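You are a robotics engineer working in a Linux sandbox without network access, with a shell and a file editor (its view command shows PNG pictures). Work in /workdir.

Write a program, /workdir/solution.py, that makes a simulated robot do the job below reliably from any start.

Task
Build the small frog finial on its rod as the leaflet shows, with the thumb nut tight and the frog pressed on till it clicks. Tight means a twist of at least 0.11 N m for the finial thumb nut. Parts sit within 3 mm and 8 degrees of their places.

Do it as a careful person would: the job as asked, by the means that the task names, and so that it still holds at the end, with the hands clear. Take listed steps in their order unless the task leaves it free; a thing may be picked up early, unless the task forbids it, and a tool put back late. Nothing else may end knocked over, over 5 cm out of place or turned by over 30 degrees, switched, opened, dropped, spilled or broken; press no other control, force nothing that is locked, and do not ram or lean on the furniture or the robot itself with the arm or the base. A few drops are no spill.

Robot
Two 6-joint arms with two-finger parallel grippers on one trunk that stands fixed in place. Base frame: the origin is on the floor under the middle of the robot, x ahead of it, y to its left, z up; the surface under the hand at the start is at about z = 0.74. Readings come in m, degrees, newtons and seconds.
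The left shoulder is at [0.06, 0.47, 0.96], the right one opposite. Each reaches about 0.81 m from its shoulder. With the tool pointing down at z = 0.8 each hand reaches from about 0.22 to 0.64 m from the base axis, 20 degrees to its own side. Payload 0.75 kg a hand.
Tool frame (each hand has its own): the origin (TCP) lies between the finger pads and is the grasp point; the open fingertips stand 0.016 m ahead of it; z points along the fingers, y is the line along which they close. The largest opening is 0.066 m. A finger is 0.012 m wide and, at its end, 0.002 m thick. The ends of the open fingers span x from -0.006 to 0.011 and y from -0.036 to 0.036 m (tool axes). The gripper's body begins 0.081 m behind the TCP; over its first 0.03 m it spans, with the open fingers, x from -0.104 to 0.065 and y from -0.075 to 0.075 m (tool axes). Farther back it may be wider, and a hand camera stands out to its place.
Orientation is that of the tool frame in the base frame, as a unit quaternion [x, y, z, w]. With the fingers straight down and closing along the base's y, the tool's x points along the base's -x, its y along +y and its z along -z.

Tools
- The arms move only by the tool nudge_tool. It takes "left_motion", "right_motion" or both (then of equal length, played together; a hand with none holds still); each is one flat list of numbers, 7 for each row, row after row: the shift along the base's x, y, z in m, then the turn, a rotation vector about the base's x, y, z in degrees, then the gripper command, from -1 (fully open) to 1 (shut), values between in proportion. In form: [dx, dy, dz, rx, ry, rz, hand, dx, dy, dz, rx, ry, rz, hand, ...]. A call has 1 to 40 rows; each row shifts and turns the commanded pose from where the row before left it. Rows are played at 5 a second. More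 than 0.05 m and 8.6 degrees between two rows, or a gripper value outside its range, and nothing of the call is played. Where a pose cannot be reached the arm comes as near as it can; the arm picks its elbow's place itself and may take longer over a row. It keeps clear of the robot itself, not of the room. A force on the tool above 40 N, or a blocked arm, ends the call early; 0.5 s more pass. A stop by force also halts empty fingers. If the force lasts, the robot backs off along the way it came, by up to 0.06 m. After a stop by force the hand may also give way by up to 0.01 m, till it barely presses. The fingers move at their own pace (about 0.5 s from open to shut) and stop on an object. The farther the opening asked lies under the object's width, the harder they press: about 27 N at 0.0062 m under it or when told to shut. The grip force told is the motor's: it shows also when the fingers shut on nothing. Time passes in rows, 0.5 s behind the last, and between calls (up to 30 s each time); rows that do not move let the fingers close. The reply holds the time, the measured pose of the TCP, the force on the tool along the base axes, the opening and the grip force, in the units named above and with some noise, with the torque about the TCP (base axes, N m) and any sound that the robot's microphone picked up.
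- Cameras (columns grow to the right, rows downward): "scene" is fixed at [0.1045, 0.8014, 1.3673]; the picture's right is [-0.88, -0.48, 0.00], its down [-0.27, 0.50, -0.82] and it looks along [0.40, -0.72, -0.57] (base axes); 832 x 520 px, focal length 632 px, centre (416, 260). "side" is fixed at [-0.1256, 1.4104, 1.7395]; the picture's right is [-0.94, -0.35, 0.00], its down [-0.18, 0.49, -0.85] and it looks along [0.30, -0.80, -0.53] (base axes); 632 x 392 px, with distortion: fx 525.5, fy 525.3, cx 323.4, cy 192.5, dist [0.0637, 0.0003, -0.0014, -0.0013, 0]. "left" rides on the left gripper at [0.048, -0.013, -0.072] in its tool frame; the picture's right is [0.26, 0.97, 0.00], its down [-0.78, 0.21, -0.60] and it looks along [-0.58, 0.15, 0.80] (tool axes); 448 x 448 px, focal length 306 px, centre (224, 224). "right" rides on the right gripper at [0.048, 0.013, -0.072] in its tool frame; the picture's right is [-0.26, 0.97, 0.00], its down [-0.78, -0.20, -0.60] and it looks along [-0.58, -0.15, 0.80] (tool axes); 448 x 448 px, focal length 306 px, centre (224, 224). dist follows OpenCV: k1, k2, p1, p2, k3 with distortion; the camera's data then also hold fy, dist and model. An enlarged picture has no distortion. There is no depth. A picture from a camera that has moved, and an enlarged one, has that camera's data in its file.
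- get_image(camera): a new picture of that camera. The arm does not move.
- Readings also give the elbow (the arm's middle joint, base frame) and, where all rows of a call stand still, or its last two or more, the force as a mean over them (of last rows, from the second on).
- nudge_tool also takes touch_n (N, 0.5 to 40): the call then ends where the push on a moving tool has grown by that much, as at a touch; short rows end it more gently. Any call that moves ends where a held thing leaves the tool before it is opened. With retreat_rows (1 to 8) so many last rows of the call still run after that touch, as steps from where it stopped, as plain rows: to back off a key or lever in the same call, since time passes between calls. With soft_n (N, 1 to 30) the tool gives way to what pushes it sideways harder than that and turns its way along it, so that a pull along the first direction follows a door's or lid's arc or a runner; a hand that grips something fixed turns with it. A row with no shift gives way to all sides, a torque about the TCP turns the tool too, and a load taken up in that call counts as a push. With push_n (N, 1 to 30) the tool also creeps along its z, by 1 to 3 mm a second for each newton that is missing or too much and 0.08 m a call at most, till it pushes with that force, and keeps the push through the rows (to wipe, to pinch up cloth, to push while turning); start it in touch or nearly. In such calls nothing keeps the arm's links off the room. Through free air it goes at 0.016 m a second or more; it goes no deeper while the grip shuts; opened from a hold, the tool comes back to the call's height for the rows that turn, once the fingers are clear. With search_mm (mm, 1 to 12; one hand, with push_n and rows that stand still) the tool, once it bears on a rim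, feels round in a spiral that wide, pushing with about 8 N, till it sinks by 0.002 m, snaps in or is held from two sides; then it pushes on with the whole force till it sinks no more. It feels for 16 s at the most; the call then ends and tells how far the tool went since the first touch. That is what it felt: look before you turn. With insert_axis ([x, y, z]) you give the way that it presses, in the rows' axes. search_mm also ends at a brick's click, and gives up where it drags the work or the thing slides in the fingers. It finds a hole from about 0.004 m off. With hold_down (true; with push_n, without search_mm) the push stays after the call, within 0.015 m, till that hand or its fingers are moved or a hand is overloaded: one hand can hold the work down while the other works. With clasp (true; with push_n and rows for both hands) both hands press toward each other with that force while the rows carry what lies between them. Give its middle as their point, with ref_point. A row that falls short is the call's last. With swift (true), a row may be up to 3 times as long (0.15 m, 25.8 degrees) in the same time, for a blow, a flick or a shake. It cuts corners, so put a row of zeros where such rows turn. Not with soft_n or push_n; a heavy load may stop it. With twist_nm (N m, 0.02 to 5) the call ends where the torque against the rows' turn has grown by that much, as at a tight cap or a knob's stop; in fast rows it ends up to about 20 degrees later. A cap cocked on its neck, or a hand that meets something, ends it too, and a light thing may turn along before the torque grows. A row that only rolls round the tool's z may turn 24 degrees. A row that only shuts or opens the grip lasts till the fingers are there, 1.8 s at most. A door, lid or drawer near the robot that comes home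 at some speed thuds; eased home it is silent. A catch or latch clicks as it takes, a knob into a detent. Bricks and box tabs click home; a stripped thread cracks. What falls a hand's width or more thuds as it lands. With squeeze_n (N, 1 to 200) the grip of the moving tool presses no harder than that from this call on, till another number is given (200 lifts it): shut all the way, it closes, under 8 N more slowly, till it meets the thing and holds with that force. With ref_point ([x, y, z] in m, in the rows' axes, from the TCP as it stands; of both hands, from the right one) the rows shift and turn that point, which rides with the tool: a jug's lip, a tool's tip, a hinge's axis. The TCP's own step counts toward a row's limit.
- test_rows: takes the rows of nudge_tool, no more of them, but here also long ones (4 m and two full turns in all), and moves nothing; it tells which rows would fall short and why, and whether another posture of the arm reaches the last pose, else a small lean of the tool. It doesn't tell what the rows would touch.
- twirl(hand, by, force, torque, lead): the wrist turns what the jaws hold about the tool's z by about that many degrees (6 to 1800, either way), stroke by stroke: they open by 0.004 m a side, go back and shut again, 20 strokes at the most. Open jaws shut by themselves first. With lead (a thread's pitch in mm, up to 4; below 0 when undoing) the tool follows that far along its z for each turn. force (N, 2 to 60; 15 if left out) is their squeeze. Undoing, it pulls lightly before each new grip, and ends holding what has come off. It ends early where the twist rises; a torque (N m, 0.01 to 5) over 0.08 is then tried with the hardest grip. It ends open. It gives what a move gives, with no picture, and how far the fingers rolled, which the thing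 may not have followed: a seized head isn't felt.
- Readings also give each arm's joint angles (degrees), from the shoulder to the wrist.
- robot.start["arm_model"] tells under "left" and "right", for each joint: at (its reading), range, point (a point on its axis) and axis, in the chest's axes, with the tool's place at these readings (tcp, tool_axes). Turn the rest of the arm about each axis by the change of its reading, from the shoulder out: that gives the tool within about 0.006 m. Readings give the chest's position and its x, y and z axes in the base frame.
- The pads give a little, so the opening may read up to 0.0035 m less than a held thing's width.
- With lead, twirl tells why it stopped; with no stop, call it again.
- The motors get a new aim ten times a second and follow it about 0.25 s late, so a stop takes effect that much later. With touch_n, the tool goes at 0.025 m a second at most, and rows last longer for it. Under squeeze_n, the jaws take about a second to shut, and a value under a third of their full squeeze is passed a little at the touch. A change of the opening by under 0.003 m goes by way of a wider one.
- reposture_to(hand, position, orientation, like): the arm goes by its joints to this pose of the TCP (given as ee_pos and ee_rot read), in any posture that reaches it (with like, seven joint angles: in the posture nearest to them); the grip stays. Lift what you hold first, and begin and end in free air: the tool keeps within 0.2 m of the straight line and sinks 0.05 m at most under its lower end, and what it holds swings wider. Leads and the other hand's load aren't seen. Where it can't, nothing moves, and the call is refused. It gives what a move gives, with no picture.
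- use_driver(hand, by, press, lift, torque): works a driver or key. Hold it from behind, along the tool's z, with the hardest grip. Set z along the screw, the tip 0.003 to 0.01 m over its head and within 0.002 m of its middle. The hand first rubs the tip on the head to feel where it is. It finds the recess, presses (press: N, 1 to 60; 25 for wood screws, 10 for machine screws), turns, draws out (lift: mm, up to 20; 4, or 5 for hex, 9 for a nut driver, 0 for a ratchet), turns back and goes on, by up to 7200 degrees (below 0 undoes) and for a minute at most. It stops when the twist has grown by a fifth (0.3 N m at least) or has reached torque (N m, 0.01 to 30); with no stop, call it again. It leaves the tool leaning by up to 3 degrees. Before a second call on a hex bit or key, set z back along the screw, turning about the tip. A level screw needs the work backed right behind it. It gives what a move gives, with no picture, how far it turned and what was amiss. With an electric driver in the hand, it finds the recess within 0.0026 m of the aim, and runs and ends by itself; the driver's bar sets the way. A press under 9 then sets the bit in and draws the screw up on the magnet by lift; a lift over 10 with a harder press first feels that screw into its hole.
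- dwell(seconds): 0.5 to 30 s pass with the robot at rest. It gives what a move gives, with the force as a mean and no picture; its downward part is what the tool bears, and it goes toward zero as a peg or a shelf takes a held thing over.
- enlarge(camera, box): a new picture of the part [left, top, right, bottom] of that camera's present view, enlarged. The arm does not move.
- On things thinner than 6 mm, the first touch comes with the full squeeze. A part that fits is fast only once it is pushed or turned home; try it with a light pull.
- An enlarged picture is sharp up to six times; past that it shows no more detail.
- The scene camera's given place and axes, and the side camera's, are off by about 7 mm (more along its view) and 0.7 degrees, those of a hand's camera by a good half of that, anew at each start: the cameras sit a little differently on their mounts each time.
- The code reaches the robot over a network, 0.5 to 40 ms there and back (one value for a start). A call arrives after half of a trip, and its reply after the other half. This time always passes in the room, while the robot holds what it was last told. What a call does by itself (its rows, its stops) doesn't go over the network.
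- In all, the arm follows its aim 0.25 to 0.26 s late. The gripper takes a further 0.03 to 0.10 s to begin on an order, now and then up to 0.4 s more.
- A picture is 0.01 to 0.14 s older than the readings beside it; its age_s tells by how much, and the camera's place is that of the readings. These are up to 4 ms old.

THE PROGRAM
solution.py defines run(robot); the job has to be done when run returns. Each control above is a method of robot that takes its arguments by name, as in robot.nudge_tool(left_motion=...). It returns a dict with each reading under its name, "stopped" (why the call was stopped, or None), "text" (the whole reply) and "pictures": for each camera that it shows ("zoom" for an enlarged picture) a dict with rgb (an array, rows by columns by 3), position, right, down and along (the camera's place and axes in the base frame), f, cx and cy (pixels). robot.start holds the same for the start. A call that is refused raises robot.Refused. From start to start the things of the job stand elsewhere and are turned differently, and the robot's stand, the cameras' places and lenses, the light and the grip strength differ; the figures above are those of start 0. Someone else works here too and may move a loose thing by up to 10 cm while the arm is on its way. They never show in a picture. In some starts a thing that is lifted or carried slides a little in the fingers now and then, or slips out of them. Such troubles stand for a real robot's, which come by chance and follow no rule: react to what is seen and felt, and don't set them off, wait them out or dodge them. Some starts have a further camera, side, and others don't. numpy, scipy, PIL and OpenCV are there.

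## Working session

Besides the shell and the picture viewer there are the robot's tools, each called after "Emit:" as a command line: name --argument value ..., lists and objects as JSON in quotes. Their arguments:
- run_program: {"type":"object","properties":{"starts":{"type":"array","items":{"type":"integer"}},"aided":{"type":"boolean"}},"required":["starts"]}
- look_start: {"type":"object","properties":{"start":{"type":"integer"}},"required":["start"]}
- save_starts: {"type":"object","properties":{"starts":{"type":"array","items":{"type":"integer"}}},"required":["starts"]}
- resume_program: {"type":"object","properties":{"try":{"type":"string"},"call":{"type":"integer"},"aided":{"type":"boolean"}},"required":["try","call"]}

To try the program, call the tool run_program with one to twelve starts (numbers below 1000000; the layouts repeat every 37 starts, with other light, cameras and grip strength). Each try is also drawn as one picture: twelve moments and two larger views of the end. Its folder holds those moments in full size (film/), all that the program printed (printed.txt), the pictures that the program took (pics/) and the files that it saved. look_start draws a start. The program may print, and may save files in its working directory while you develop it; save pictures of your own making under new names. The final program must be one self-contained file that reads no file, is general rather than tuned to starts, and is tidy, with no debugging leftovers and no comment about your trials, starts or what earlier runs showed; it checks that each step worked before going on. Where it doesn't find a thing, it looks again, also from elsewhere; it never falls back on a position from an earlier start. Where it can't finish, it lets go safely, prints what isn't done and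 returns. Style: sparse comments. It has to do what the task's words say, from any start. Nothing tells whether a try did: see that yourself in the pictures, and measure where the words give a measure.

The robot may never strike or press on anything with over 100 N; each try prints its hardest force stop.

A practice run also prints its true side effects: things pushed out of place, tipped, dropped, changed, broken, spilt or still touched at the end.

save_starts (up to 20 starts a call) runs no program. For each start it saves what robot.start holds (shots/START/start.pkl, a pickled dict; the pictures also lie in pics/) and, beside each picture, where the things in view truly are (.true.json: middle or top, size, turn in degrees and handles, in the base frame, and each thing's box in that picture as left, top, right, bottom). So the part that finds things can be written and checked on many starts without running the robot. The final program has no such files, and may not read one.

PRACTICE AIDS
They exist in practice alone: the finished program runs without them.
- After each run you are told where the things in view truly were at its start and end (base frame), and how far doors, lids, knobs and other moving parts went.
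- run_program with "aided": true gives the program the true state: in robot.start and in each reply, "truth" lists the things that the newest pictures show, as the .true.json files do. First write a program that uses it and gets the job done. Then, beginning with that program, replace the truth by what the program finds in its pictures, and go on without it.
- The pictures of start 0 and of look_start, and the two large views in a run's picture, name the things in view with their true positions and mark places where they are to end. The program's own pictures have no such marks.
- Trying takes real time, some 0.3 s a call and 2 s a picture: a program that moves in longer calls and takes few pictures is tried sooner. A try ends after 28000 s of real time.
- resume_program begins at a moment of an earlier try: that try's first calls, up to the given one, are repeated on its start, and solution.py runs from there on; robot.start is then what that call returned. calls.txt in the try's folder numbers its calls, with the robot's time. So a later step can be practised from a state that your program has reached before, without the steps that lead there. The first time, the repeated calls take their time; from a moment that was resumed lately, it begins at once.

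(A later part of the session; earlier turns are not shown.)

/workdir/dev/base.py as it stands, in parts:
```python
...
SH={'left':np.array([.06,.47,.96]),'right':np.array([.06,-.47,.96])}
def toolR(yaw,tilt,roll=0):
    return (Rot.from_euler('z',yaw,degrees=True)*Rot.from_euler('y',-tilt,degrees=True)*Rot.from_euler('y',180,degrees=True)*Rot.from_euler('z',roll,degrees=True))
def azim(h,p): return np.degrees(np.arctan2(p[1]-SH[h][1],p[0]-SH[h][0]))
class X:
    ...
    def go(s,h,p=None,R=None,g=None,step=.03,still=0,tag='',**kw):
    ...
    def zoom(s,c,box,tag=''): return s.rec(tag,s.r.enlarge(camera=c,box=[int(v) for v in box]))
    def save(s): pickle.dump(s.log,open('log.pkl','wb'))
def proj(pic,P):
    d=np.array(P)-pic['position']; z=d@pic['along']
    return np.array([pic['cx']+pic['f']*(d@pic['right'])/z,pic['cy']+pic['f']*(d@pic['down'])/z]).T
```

Emit:
run_program --starts '[0]' --aided true

```text
start 0: the program ran to its end; ended at 40 s after 53 calls; force stops 0; side effects: none; picture: runs/003_start0/film.png
truly, at the start (base frame, m): weighted finial foot middle [0.537, 0.032, 0.841], turned -132.0 degrees; plinth disc middle [0.565, -0.202, 0.755], turned 162.0 degrees; waisted spool middle [0.573, 0.323, 0.764], turned -171.0 degrees; bead ring middle [0.502, 0.178, 0.754], turned 36.0 degrees; flared cup middle [0.314, 0.025, 0.757], turned -160.0 degrees; finial ball middle [0.327, 0.38, 0.774], turned -106.0 degrees; neck collar middle [0.492, -0.186, 0.756], turned 155.0 degrees; lily pad middle [0.348, -0.132, 0.753], turned -163.0 degrees; finial thumb nut middle [0.48, 0.246, 0.754], turned 122.0 degrees; little frog middle [0.401, 0.003, 0.768], turned 36.0 degrees; finial project board middle [0.47, 0.065, 0.744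], turned -90.0 degrees
truly, at the end (base frame, m): weighted finial foot middle [0.537, 0.032, 0.841], turned -132.0 degrees; plinth disc middle [0.565, -0.202, 0.755], turned 162.0 degrees; waisted spool middle [0.573, 0.323, 0.764], turned -171.0 degrees; bead ring middle [0.502, 0.178, 0.754], turned 36.0 degrees; flared cup middle [0.314, 0.025, 0.757], turned -160.0 degrees; finial ball middle [0.327, 0.38, 0.774], turned -106.0 degrees; neck collar middle [0.492, -0.186, 0.756], turned 155.0 degrees; lily pad middle [0.348, -0.132, 0.753], turned -163.0 degrees; finial thumb nut middle [0.48, 0.246, 0.754], turned 122.0 degrees; little frog middle [0.401, 0.003, 0.768], turned 36.0 degrees; finial project board middle [0.47, 0.065, 0.744], turned -90.0 degrees; finial leaflet middle [0.774, 0.034, 0.873], turned -92.0 degrees

s1+1 left t15.2 err [-0.3  0.4 -1.1] [-0.1  0.9  0.1] F [2.7, -1.4, 0.3] gap 0.0658 None []
s1+1 left t15.9 err [-0.4  0.  -1.8] [-0.1  1.   0.1] F [3.3, -2.2, 1.1] gap 0.0658 None []
s1+1 left t16.6 err [-0.8 -0.4 -2.1] [-0.1  1.  -0. ] F [2.2, -1.8, 1.6] gap 0.0658 None []
s1-1 left t17.3 err [-0.9  0.6 -2.2] [-0.1  1.   0.1] F [1.3, -0.7, -0.1] gap 0.0658 None []
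s1-1 left t18.0 err [-0.9  1.7 -2.2] [-0.1  1.   0.1] F [0.9, -0.5, -0.3] gap 0.0658 None []
s1-1 left t18.8 err [-0.9  2.7 -2.2] [-0.1  1.   0.1] F [1.6, -1.3, 0.3] gap 0.0658 None []
s1-1 left t19.5 err [-0.9  3.7 -2.2] [-0.1  1.   0.1] F [0.3, -0.2, 0.3] gap 0.0658 None []
s1-1 left t20.2 err [-1.3  3.9 -2. ] [-0.1  1.   0.1] F [0.2, 0.1, -0.2] gap 0.0658 None []
s1-1 left t20.9 err [-1.7  4.1 -2.1] [-0.1  1.   0.1] F [-1.2, 1.4, -0.3] gap 0.0658 None []
s2+1 left t21.6 err [-1.6  4.  -2.9] [-0.1  1.   0.1] F [-1.2, 0.5, -0.8] gap 0.0658 None []
s2+1 left t22.4 err [-1.5  3.8 -3.8] [-0.1  0.9  0.1] F [-1.6, 1.0, -1.3] gap 0.0658 None []
s2+1 left t23.1 err [-2.7  3.5 -4.4] [-0.   1.2  0.2] F [-0.9, 1.1, -1.6] gap 0.0658 None []
s2+1 left t23.8 err [-2.6  2.9 -4.9] [-0.   1.2  0.2] F [-1.1, 0.9, -2.2] gap 0.0658 None []
s2+1 left t24.5 err [-2.6  2.9 -5.7] [-0.   1.2  0.2] F [-2.2, 1.5, -1.4] gap 0.0658 None []
s2+1 left t25.2 err [-2.2  2.  -5.3] [-0.   1.2  0.2] F [-1.4, 2.1, -2.0] gap 0.0658 None []
s2-1 left t25.9 err [-2.   1.8 -4. ] [-0.1  1.1  0.2] F [-1.9, 1.3, -1.4] gap 0.0658 None []
s2-1 left t26.7 err [-1.9  1.7 -2.9] [-0.1  1.1  0.2] F [-1.1, 0.5, -0.8] gap 0.0658 None []
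s2-1 left t27.4 err [-1.9  1.8 -1.7] [-0.1  1.1  0.2] F [-1.3, 0.1, -0.1] gap 0.0658 None []
s2-1 left t28.1 err [-1.6  1.7 -0.7] [-0.1  1.   0.2] F [-0.4, -0.9, 0.4] gap 0.0658 None []
s2-1 left t28.8 err [-1.1  1.3  0.4] [-0.1  0.9  0.2] F [-0.3, 0.6, 0.4] gap 0.0658 None []
s2-1 left t29.5 err [-0.6  1.   1.4] [-0.3  0.7  0.2] F [0.9, -0.4, 1.0] gap 0.0658 None []
tilt15 left t30.6 err [-0.8  0.9 -7.6] [ 0.2  1.8 -0.5] F [2.6, -1.5, -1.0] gap 0.0658 None []
tilt30 left t31.8 err [-0.6  1.7 -5.6] [ 0.4  1.6 -0.7] F [3.8, -2.7, -1.5] gap 0.0658 None []
tilt45 left t33.0 err [-0.4  2.3 -4.6] [ 1.5  2.6 -0.7] F [3.1, -1.8, -1.1] gap 0.0658 None []
tilt-20 left t35.8 err [-1.7  1.3  3.1] [-0.   1.5  0.3] F [-5.0, 2.0, 0.6] gap 0.0658 None []
 left t38.5 err [-2.4  0.9 -6.2] [ 1.3  2.9 -0.7] F [3.9, -2.6, -0.4] gap 0.0 None []
 left t40.1 err [-2.4  1.3 -6.2] [ 1.2  3.  -0.2] F [3.3, -2.4, 0.0] gap 0.0327 None []
```

```bash
cd /workdir; head -75 runs/003_start0/printed.txt | cut -c1-150; ls runs/003_start0 runs/003_start0/pics; cat > dev/mont.py <<'E'
import sys, numpy as np
from PIL import Image, ImageDraw
def mont(ims,out,cols=3,size=None,labels=None):
    ims=[Image.open(i).convert('RGB') if isinstance(i,str) else Image.fromarray(np.ascontiguousarray(i)) for i in ims]
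    if size: ims=[i.resize((size,int(i.height*size/i.width)),Image.LANCZOS) for i in ims]
    w=max(i.width for i in ims);h=max(i.height for i in ims);rows=-(-len(ims)//cols)
    M=Image.new('RGB',(w*cols,h*rows))
    for k,i in enumerate(ims):
        if labels: ImageDraw.Draw(i).text((3,3),str(labels[k]),fill=(255,255,0))
        M.paste(i,(k%cols*w,k//cols*h))
    M.save(out)
if __name__=='__main__': mont(sys.argv[4:],sys.argv[1],int(sys.argv[2]),int(sys.argv[3]) or None,[a.split('/')[-1][:-4] for a in sys.argv[4:]])
E
python3 dev/mont.py tmp/a.png 3 0 $(ls runs/003_start0/pics/*_left.png | grep -v 000_ | tail -7 | sed '4d')
```

```text
 left t1.6 err [0.5 0.7 7.4] [-0.6 -0.1  0.2] F [0.5, 0.0, 1.0] gap 0.0658 None []
time: 1.6
left_ee_pos: [0.4205, 0.2507, 0.9074]
left_ee_rot: [0.269, 0.963, -0.005, 0.002]
left_wrist_force: [0.5, 0.0, 1.0]
left_wrist_torque: [0.04, 0.12, -0.02]
left_finger_gap: 0.0658
left_grasp_force: 0.0
left_joint angles: [31.1, 17.4, 0.0, 96.5, 0.5, 65.7, -0.4]
left_elbow: [0.1838, 0.3927, 1.2283]
right_ee_pos: [0.3376, -0.1055, 1.0284]
right_ee_rot: [-0.002, 1.0, -0.005, -0.004]
right_wrist_force: [-1.6, -2.6, -1.6]
right_wrist_torque: [0.05, -0.06, 0.01]
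right_finger_gap: 0.066
right_grasp_force: 0.0
right_joint angles: [52.7, 20.5, 0.0, 67.9, 0.1, 92.4, 52.4]
right_elbow: [0.1608, -0.3411, 1.2203]
left joints allow a turn about the tool's z of: [170.0, -170.0]
chest position: [0.0, 0.0002, 0.96]
chest axes: [[1.0, 0.0, 0.0], [0.0, 1.0, 0.0], [0.0, 0.0, 1.0]]
 left t2.3 err [0.5 0.8 6.4] [-0.6 -0.1  0.1] F [-0.2, -0.3, 1.6] gap 0.0658 None []
 left t3.6 err [0.4 1.  6. ] [-0.6  0.   0.1] F [0.0, -0.6, 0.9] gap 0.0658 None []
taken ['stopped', 'text', 'taken', 'truth', 'pictures']
s0+1 left t4.4 err [-0.7  1.2  5.1] [-0.6  0.2  0.1] F [-1.1, 0.0, 0.8] gap 0.0658 None []
s0+1 left t5.1 err [-1.8  1.4  3.4] [-0.4  0.2  0.1] F [-3.2, 0.1, 0.7] gap 0.0658 None []
s0+1 left t5.8 err [-1.4  1.1  3.6] [-0.6  0.2  0.1] F [-2.6, 2.3, -0.2] gap 0.0658 None []
s0+1 left t6.5 err [-2.1  1.4  3.1] [-0.4  0.2  0.1] F [-2.7, 1.6, -0.9] gap 0.0658 None []
s0+1 left t7.2 err [-2.4  1.1  3.2] [-0.6  0.2  0.1] F [-3.6, 1.5, -0.2] gap 0.0658 None []
s0+1 left t8.0 err [-2.6  1.2  3.5] [-0.6  0.2  0.1] F [-3.3, 2.6, 0.1] gap 0.0658 None []
s0-1 left t8.7 err [-1.5  1.2  3.5] [-0.6  0.2  0.1] F [-2.1, 1.8, 0.3] gap 0.0658 None []
s0-1 left t9.4 err [-0.5  1.2  3.5] [-0.6  0.2  0.1] F [-1.7, 1.2, 0.0] gap 0.0658 None []
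s0-1 left t10.1 err [0.5 1.2 3.4] [-0.6  0.2  0.1] F [0.3, -1.2, 2.0] gap 0.0658 None []
s0-1 left t10.8 err [1.3 1.3 3.2] [-0.4  0.2  0.1] F [2.1, -0.6, 0.7] gap 0.0658 None []
s0-1 left t11.6 err [0.5 1.  2.2] [-0.3  0.5  0.1] F [1.5, -1.1, -0.2] gap 0.0658 None []
s0-1 left t12.3 err [0.3 0.9 1.1] [-0.2  0.6  0.2] F [2.5, -0.9, 0.7] gap 0.0658 None []
s1+1 left t13.0 err [-0.7  0.2  0.3] [-0.2  0.6  0.2] F [2.4, -0.7, 0.5] gap 0.0658 None []
s1+1 left t13.7 err [-0.5 -0.3  0.2] [-0.2  0.6  0.1] F [2.1, -1.8, 0.6] gap 0.0658 None []
s1+1 left t14.4 err [-0.9  0.3 -1.1] [-0.   0.8  0.1] F [2.2, -2.0, 1.8] gap 0.0658 None []
s1+1 left t15.2 err [-0.3  0.4 -1.1] [-0.1  0.9  0.1] F [2.7, -1.4, 0.3] gap 0.0658 None []
s1+1 left t15.9 err [-0.4  0.  -1.8] [-0.1  1.   0.1] F [3.3, -2.2, 1.1] gap 0.0658 None []
s1+1 left t16.6 err [-0.8 -0.4 -2.1] [-0.1  1.  -0. ] F [2.2, -1.8, 1.6] gap 0.0658 None []
s1-1 left t17.3 err [-0.9  0.6 -2.2] [-0.1  1.   0.1] F [1.3, -0.7, -0.1] gap 0.0658 None []
s1-1 left t18.0 err [-0.9  1.7 -2.2] [-0.1  1.   0.1] F [0.9, -0.5, -0.3] gap 0.0658 None []
s1-1 left t18.8 err [-0.9  2.7 -2.2] [-0.1  1.   0.1] F [1.6, -1.3, 0.3] gap 0.0658 None []
s1-1 left t19.5 err [-0.9  3.7 -2.2] [-0.1  1.   0.1] F [0.3, -0.2, 0.3] gap 0.0658 None []
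s1-1 left t20.2 err [-1.3  3.9 -2. ] [-0.1  1.   0.1] F [0.2, 0.1, -0.2] gap 0.0658 None []
s1-1 left t20.9 err [-1.7  4.1 -2.1] [-0.1  1.   0.1] F [-1.2, 1.4, -0.3] gap 0.0658 None []
s2+1 left t21.6 err [-1.6  4.  -2.9] [-0.1  1.   0.1] F [-1.2, 0.5, -0.8] gap 0.0658 None []
s2+1 left t22.4 err [-1.5  3.8 -3.8] [-0.1  0.9  0.1] F [-1.6, 1.0, -1.3] gap 0.0658 None []
s2+1 left t23.1 err [-2.7  3.5 -4.4] [-0.   1.2  0.2] F [-0.9, 1.1, -1.6] gap 0.0658 None []
s2+1 left t23.8 err [-2.6  2.9 -4.9] [-0.   1.2  0.2] F [-1.1, 0.9, -2.2] gap 0.0658 None []
s2+1 left t24.5 err [-2.6  2.9 -5.7] [-0.   1.2  0.2] F [-2.2, 1.5, -1.4] gap 0.0658 None []
s2+1 left t25.2 err [-2.2  2.  -5.3] [-0.   1.2  0.2] F [-1.4, 2.1, -2.0] gap 0.0658 None []
s2-1 left t25.9 err [-2.   1.8 -4. ] [-0.1  1.1  0.2] F [-1.9, 1.3, -1.4] gap 0.0658 None []
s2-1 left t26.7 err [-1.9  1.7 -2.9] [-0.1  1.1  0.2] F [-1.1, 0.5, -0.8] gap 0.0658 None []
s2-1 left t27.4 err [-1.9  1.8 -1.7] [-0.1  1.1  0.2] F [-1.3, 0.1, -0.1] gap 0.0658 None []
s2-1 left t28.1 err [-1.6  1.7 -0.7] [-0.1  1.   0.2] F [-0.4, -0.9, 0.4] gap 0.0658 None []
s2-1 left t28.8 err [-1.1  1.3  0.4] [-0.1  0.9  0.2] F [-0.3, 0.6, 0.4] gap 0.0658 None []
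s2-1 left t29.5 err [-0.6  1.   1.4] [-0.3  0.7  0.2] F [0.9, -0.4, 1.0] gap 0.0658 None []
tilt15 left t30.6 err [-0.8  0.9 -7.6] [ 0.2  1.8 -0.5] F [2.6, -1.5, -1.0] gap 0.0658 None []
tilt30 left t31.8 err [-0.6  1.7 -5.6] [ 0.4  1.6 -0.7] F [3.8, -2.7, -1.5] gap 0.0658 None []
tilt45 left t33.0 err [-0.4  2.3 -4.6] [ 1.5  2.6 -0.7] F [3.1, -1.8, -1.1] gap 0.0658 None []
tilt-20 left t35.8 err [-1.7  1.3  3.1] [-0.   1.5  0.3] F [-5.0, 2.0, 0.6] gap 0.0658 None []
 left t38.5 err [-2.4  0.9 -6.2] [ 1.3  2.9 -0.7] F [3.9, -2.6, -0.4] gap 0.0 None []
 left t40.1 err [-2.4  1.3 -6.2] [ 1.2  3.  -0.2] F [3.3, -2.4, 0.0] gap 0.0327 None []
runs/003_start0:
calls.txt
film
film.png
log.pkl
pics
printed.txt
solution.py

runs/003_start0/pics:
000_left.json
000_left.png
000_right.json
000_right.png
000_scene.json
000_scene.png
000_side.json
000_side.png
004_left.json
004_left.png
048_left.json
048_left.png
050_left.json
050_left.png
052_left.json
052_left.png
055_left.json
055_left.png
057_left.json
057_left.png
059_left.json
059_left.png
060_zoom.json
060_zoom.png
```

View /workdir/tmp/a.png

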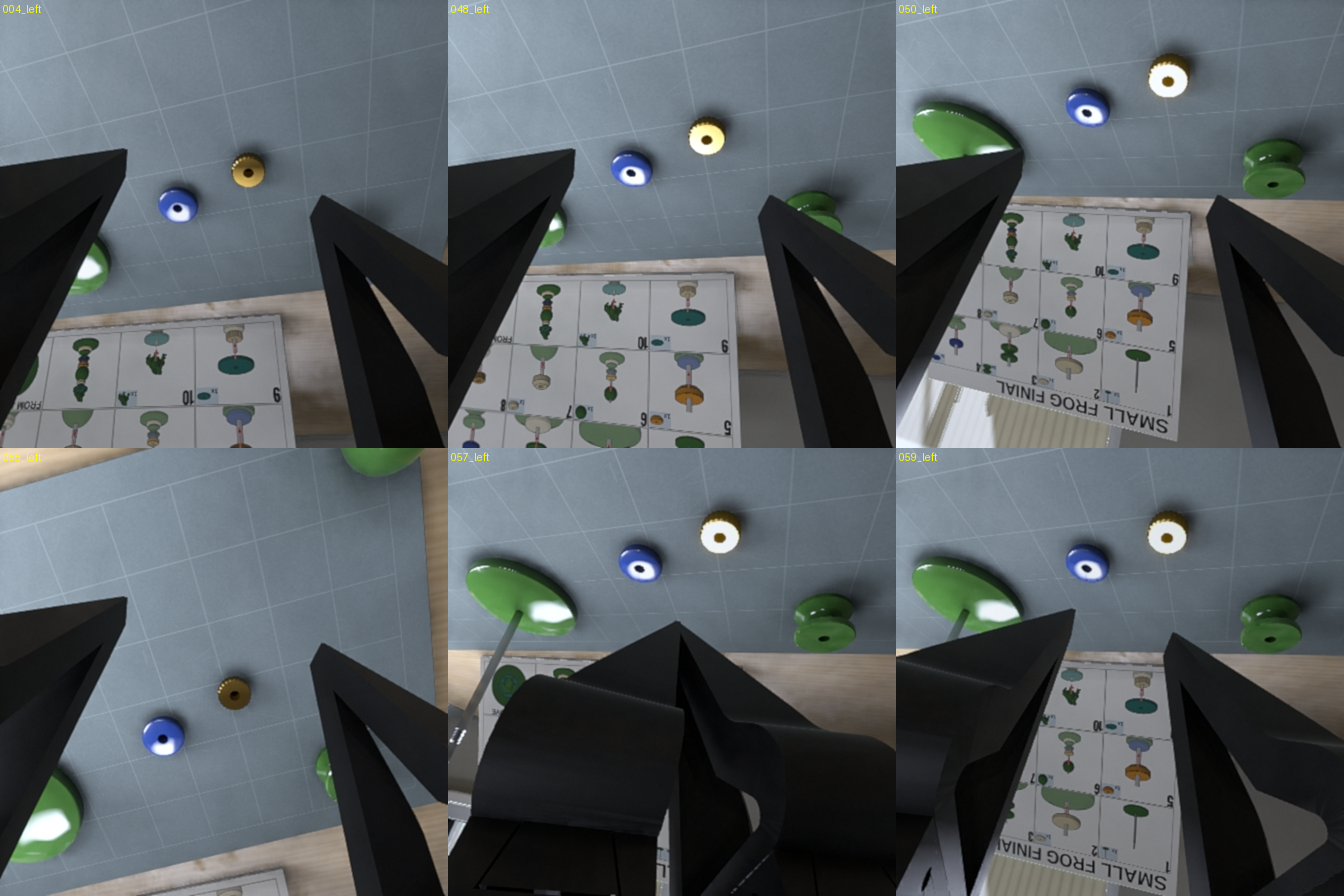

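View /workdir/runs/003_start0/pics/060_zoom.png

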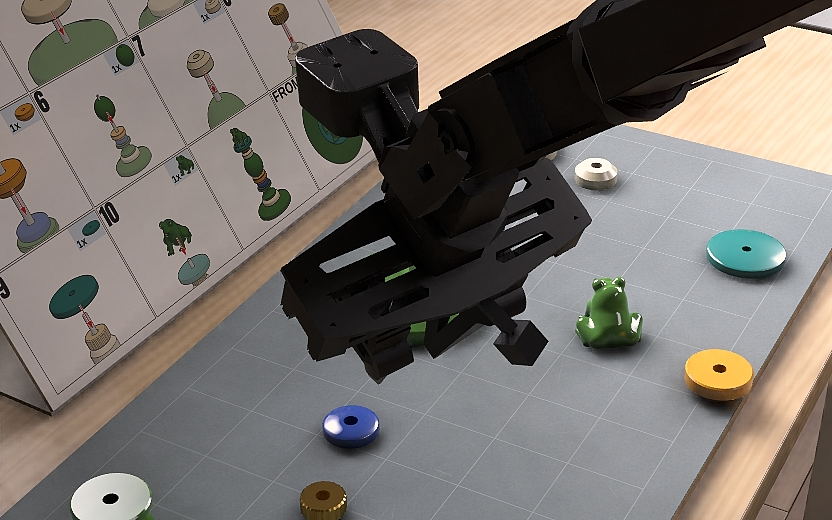

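```bash
cd /workdir; cat dev/base.py - > solution.py <<'E'
def run(robot):
    x=X(robot)
    def look(h,target,dist,yaw,tilt):
        R=toolR(yaw,tilt)
        sg=-1 if h=='left' else 1
        cam=np.array([.048,.013*sg,-.072]); al=np.array([-.58,-.15*sg,.8])
        return np.array(target)-R.apply(cam+al*dist),R
    for n,t in list(x.T.items()):
        if 'board' in n or 'leaflet' in n or 'foot' in n: continue
        c=np.array(t['centre']); h='left' if c[1]>0 else 'right'
        a=azim(h,c)
        for tilt,dist in ((0,.16),(35,.2)):
            p,R=look(h,c,dist,a,tilt)
            p[2]=max(p[2],.82)
            if tilt==0: 
                x.go(h,[*x.cp[h][:2],1.0]); x.go(h,[*p[:2],1.0],R)
            x.go(h,p,R,still=2,tag=n)
            pic=x.pic(h,n)['pictures'][h]
            u=proj(pic,c)
            x.zoom(h,[u[0]-90,u[1]-90,u[0]+90,u[1]+90],n)
        x.go(h,[*x.cp[h][:2],1.0])
        p=SH[h]+[.2,-.15*np.sign(SH[h][1]),.05]
        x.go(h,p,toolR(azim(h,p),0))
    x.save()
E
```

```text
(no output)
```

Emit:
run_program --starts '[8]' --aided true

```text
start 8: the program crashed; ended at 58 s after 55 calls; force stops 2, the hardest at 47 N; side effects: finial board is still touched; picture: runs/004_start8/film.png
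truly, at the start (base frame, m): weighted finial foot middle [0.54, -0.017, 0.841], turned -106.0 degrees; plinth disc middle [0.344, -0.016, 0.755], turned -41.0 degrees; waisted spool middle [0.445, 0.097, 0.764], turned 154.0 degrees; bead ring middle [0.52, 0.299, 0.754], turned -79.0 degrees; flared cup middle [0.318, -0.133, 0.757], turned -1.0 degrees; finial ball middle [0.539, 0.205, 0.774], turned 15.0 degrees; neck collar middle [0.607, -0.207, 0.756], turned 26.0 degrees; lily pad middle [0.373, 0.311, 0.753], turned 103.0 degrees; finial thumb nut middle [0.3, 0.207, 0.754], turned -41.0 degrees; little frog middle [0.459, -0.206, 0.768], turned 37.0 degrees; finial project board middle [0.459, -0.011, 0.744], turned -91.0 degrees
truly, at the end (base frame, m): weighted finial foot middle [0.54, -0.017, 0.841], turned -106.0 degrees; plinth disc middle [0.344, -0.016, 0.755], turned -41.0 degrees; waisted spool middle [0.417, 0.152, 0.764], turned 157.0 degrees; bead ring middle [0.52, 0.299, 0.754], turned -79.0 degrees; flared cup middle [0.318, -0.133, 0.757], turned -1.0 degrees; finial ball middle [0.539, 0.205, 0.774], turned 15.0 degrees; neck collar middle [0.607, -0.207, 0.756], turned 26.0 degrees; lily pad middle [0.373, 0.311, 0.753], turned 103.0 degrees; finial thumb nut middle [0.3, 0.207, 0.754], turned -41.0 degrees; little frog middle [0.459, -0.206, 0.768], turned 37.0 degrees; finial project board middle [0.459, -0.011, 0.744], turned -91.0 degrees; finial leaflet middle [0.778, -0.019, 0.873], turned -93.0 degrees
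.5] [ 0.1  1.2 -0.5] F [-1.6, -3.0, -2.0] gap 0.0658 None []
flared cup right t38.0 err [ 0.8 -1.5  8. ] [ 0.4  0.8 -0.4] F [0.1, 1.5, 2.4] gap 0.0658 None []
flared cup right t40.1 err [ 0.1 -2.6  0.7] [-0.7  1.3  0.5] F [1.9, 1.6, -2.1] gap 0.0658 None []
 right t41.5 err [  -3.2   -6.4 -157. ] [-0.6  1.7  1. ] F [-1.1, 0.5, -2.9] gap 0.0658 None []
 right t42.2 err [ -23.1  106.8 -166.7] [ 24.5 -23.   15.6] F [-0.8, -0.3, -2.1] gap 0.0658 None []
 left t42.9 err [   0.5    1.  -157.6] [-1.5  0.3  0.3] F [0.9, -0.3, 1.9] gap 0.0661 None []
 left t45.2 err [  -6.2    1.7 -164.4] [-1.1  0.6 -0.4] F [-3.4, 2.0, 0.7] gap 0.0661 None []
finial ball left t46.8 err [  0.4  -1.1 -62.4] [-1.6 -0.2 -2.3] F [-4.3, 2.3, 5.1] gap 0.0661 stopped in row 5 (left hand): the force on the tool passed its limit at 47 N (the readings are from after the stop); the commanded pose is now the measured one []
finial ball left t48.7 err [ 16.4  -2.9 -48.3] [-2.7 -2.6  0. ] F [10.9, -1.9, 6.4] gap 0.0655 None []
 left t50.7 err [  2.   -0.4 -72.5] [-0.  -0.1 -1.9] F [0.3, 0.9, -1.6] gap 0.0665 None []
 left t52.6 err [  8.6  -4.5 -58.1] [-2.2 -0.7 -1.7] F [2.2, -2.0, 0.1] gap 0.0665 None []
 right t53.4 err [ -21.2  110.2 -160.6] [ 25.  -23.4  15.3] F [1.3, 0.2, 1.9] gap 0.0658 None []
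 right t56.5 err [ -26.5  106.6 -170.3] [ 19.5 -26.9  15.9] F [-3.5, -4.1, 0.6] gap 0.0658 None []
neck collar right t58.0 err [-23.4 108.6 -53.8] [ 20.  -27.7  16.7] F [-3.1, -2.5, 5.0] gap 0.0658 stopped in row 5 (right hand): the force on the tool passed its limit at 40 N (the readings are from after the stop); the commanded pose is now the measured one []
Traceback (most recent call last):
  File "solution.py", line 56, in run
    x.zoom(h,[u[0]-90,u[1]-90,u[0]+90,u[1]+90],n)
    ~~~~~~^^^^^^^^^^^^^^^^^^^^^^^^^^^^^^^^^^^^^^^
  File "solution.py", line 32, in zoom
    def zoom(s,c,box,tag=''): return s.rec(tag,s.r.enlarge(camera=c,box=[int(v) for v in box]))
                                               ~~~~~~~~~~~^^^^^^^^^^^^^^^^^^^^^^^^^^^^^^^^^^^^
Refused: -265 is not a number from 0 to 448
```

```bash
cd /workdir; cut -c1-220 runs/004_start8/printed.txt | head -32; python3 - <<'E'
import pickle
L=pickle.load(open('runs/003_start0/log.pkl','rb'))
print([ (t,list(r)) for t,r,l in L[-2:]]); print(L[-2][1]['taken'], L[-2][1]['pictures']['left']['position'])
E
head -5 runs/004_start8/calls.txt | cut -c1-200
```

```text
 right t1.2 err [-0.9 -1.3  1.2] [-0.1  0.1 -0.1] F [3.0, 2.3, 0.7] gap 0.0658 None []
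 right t3.5 err [-0.3 -3.6  0.1] [ 0.3  0.9 -0.7] F [-3.1, -5.3, -2.0] gap 0.0658 None []
plinth disc right t5.8 err [ 0.3 -1.5  5.1] [ 0.7  0.6 -0.3] F [1.0, 0.3, 2.1] gap 0.0658 None []
plinth disc right t7.8 err [-0.6 -4.5 -6.4] [-1.2  1.8  0.2] F [1.6, 3.9, -1.1] gap 0.0658 None []
 right t9.8 err [ -1.5  -3.8 -11.3] [-1.4  1.8  0.4] F [-0.4, 0.8, -3.0] gap 0.0658 None []
 right t11.9 err [1.3 2.3 3.3] [0.5 1.3 0.1] F [1.3, 1.1, 0.4] gap 0.0658 None []
 left t13.0 err [-1.   0.9  3.7] [-0.   0.2 -0.1] F [1.0, -2.3, 0.8] gap 0.0661 None []
 left t14.9 err [-2.7  1.5  0.5] [-0.4  0.8  0.2] F [-4.1, 4.0, -1.2] gap 0.0661 None []
waisted spool left t17.1 err [-2.2  0.6  5.9] [-0.8  0.6 -0.2] F [0.7, -1.0, 1.2] gap 0.0661 None []
waisted spool left t19.1 err [-2.5  5.4 -6.9] [ 0.8  2.  -0.5] F [2.6, -2.4, -1.4] gap 0.0661 None []
 left t21.1 err [ -1.2   4.  -12.7] [ 0.7  1.8 -0.3] F [0.3, -0.5, -2.3] gap 0.0661 None []
 left t23.0 err [ 2.4 -2.3  3.3] [-0.8  0.9  0. ] F [2.4, -2.7, 0.2] gap 0.0661 None []
 left t23.8 err [0.1 0.4 5. ] [-0.6  1.1  0. ] F [2.5, -2.6, 2.2] gap 0.0661 None []
 left t25.9 err [-4.1  0.   1.6] [-0.9  0.4 -0.3] F [-3.6, 1.8, -0.9] gap 0.0661 None []
bead ring left t28.2 err [-0.9 -0.1  6.5] [-0.8 -0.1 -0. ] F [1.3, 0.3, 2.4] gap 0.0661 None []
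bead ring left t30.2 err [-2.9  2.8 -4.2] [-0.5  1.6 -0.6] F [4.2, -1.2, -2.3] gap 0.0661 None []
 left t31.1 err [  -3.7    1.  -170.8] [-0.7  1.3 -0.8] F [2.5, -1.7, -2.9] gap 0.0661 None []
 left t33.2 err [   0.5    2.4 -164.4] [-1.1  0.8  0.4] F [3.4, -1.7, -2.2] gap 0.0661 None []
 right t34.0 err [ 0.1 -0.4  6.3] [ 0.4  1.2 -0. ] F [1.0, 0.8, 2.8] gap 0.0658 None []
 right t35.7 err [-0.3 -3.8  2.5] [ 0.1  1.2 -0.5] F [-1.6, -3.0, -2.0] gap 0.0658 None []
flared cup right t38.0 err [ 0.8 -1.5  8. ] [ 0.4  0.8 -0.4] F [0.1, 1.5, 2.4] gap 0.0658 None []
flared cup right t40.1 err [ 0.1 -2.6  0.7] [-0.7  1.3  0.5] F [1.9, 1.6, -2.1] gap 0.0658 None []
 right t41.5 err [  -3.2   -6.4 -157. ] [-0.6  1.7  1. ] F [-1.1, 0.5, -2.9] gap 0.0658 None []
 right t42.2 err [ -23.1  106.8 -166.7] [ 24.5 -23.   15.6] F [-0.8, -0.3, -2.1] gap 0.0658 None []
 left t42.9 err [   0.5    1.  -157.6] [-1.5  0.3  0.3] F [0.9, -0.3, 1.9] gap 0.0661 None []
 left t45.2 err [  -6.2    1.7 -164.4] [-1.1  0.6 -0.4] F [-3.4, 2.0, 0.7] gap 0.0661 None []
finial ball left t46.8 err [  0.4  -1.1 -62.4] [-1.6 -0.2 -2.3] F [-4.3, 2.3, 5.1] gap 0.0661 stopped in row 5 (left hand): the force on the tool passed its limit at 47 N (the readings are from after the stop); the comma
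finial ball left t48.7 err [ 16.4  -2.9 -48.3] [-2.7 -2.6  0. ] F [10.9, -1.9, 6.4] gap 0.0655 None []
 left t50.7 err [  2.   -0.4 -72.5] [-0.  -0.1 -1.9] F [0.3, 0.9, -1.6] gap 0.0665 None []
 left t52.6 err [  8.6  -4.5 -58.1] [-2.2 -0.7 -1.7] F [2.2, -2.0, 0.1] gap 0.0665 None []
 right t53.4 err [ -21.2  110.2 -160.6] [ 25.  -23.4  15.3] F [1.3, 0.2, 1.9] gap 0.0658 None []
 right t56.5 err [ -26.5  106.6 -170.3] [ 19.5 -26.9  15.9] F [-3.5, -4.1, 0.6] gap 0.0658 None []
[('half', ['stopped', 'text', 'taken', 'truth', 'pictures']), ('grip', ['stopped', 'text', '2.36 times; it has an f, cx and cy of its own', 'truth', 'pictures'])]
 [0.3465 0.2803 0.9372]
1 1.2 s nudge_tool
2 3.5 s nudge_tool
3 5.8 s nudge_tool
4 5.8 s get_image
5 5.9 s enlarge
```

```bash
cd /workdir; python3 dev/mont.py tmp/a.png 4 400 $(ls runs/004_start8/pics/*_zoom.png | head -8)
```

```text
(no output)
```

View /workdir/tmp/a.png

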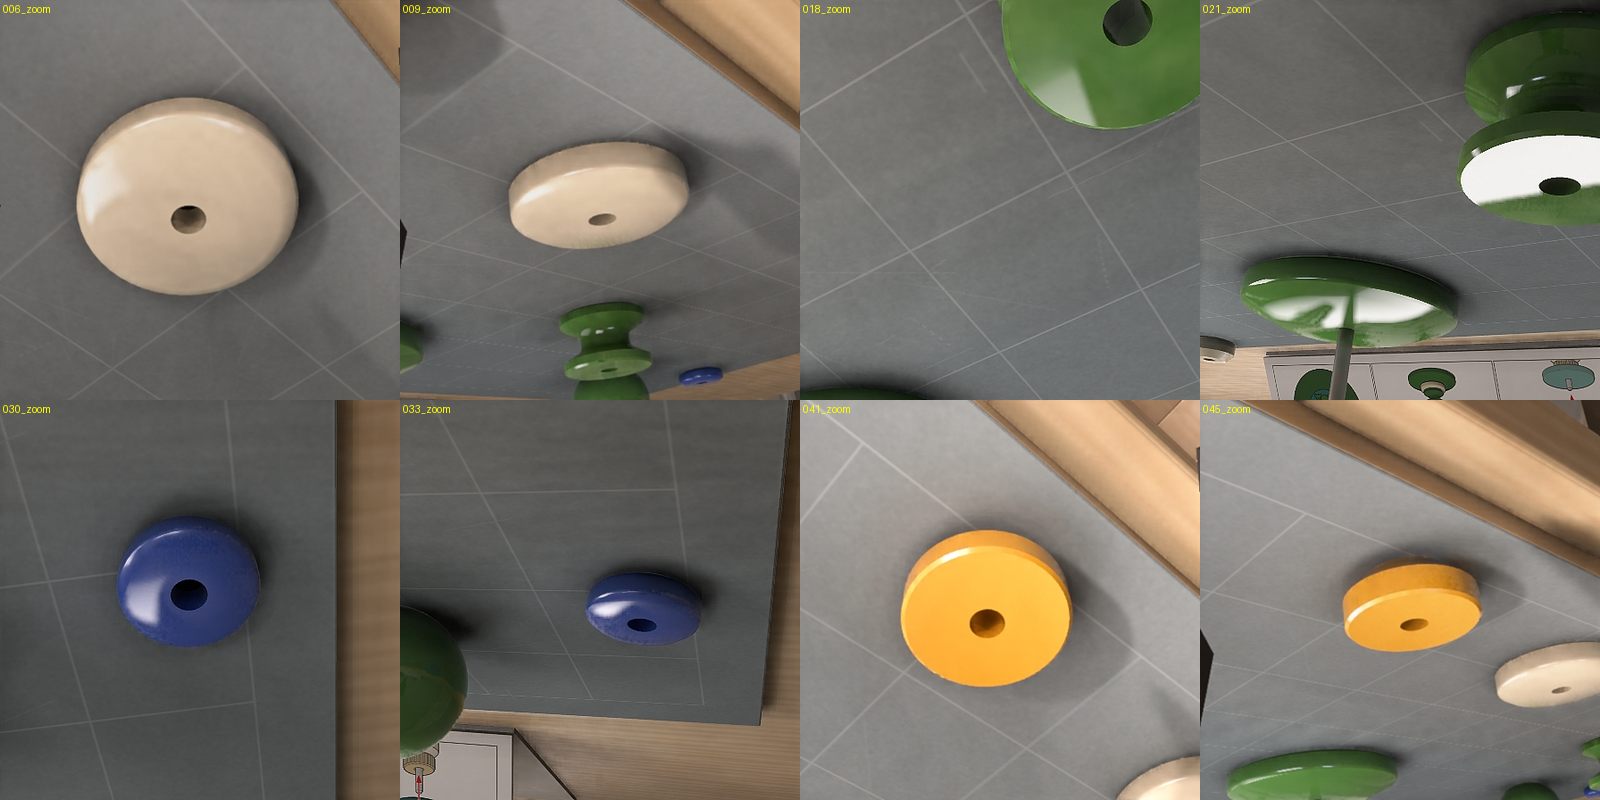

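```bash
cd /workdir
cat > tmp/rid.py <<'E'
import sys; sys.path.insert(0,'dev')
import pickle, numpy as np, cv2
from mont import mont
ims=[]
for s in range(20):
    st=pickle.load(open(f'shots/{s}/start.pkl','rb'))
    rgb=st['pictures']['left' if s%2 else 'right']['rgb']
    g=np.log(rgb.astype(np.float32).mean(2)+8)
    r=cv2.GaussianBlur(g,(0,0),.8)-cv2.GaussianBlur(g,(0,0),2.5)
    v=np.clip(128+r*4000,0,255).astype(np.uint8)
    ims.append(rgb)
    if s<6: ims2=globals().setdefault('i2',[]); ims2.append(np.dstack([v]*3))
mont(ims,'tmp/a.png',5,320,list(range(20))); mont(i2,'tmp/b.png',3)
E
python3 tmp/rid.py
```

```text
(no output)
```

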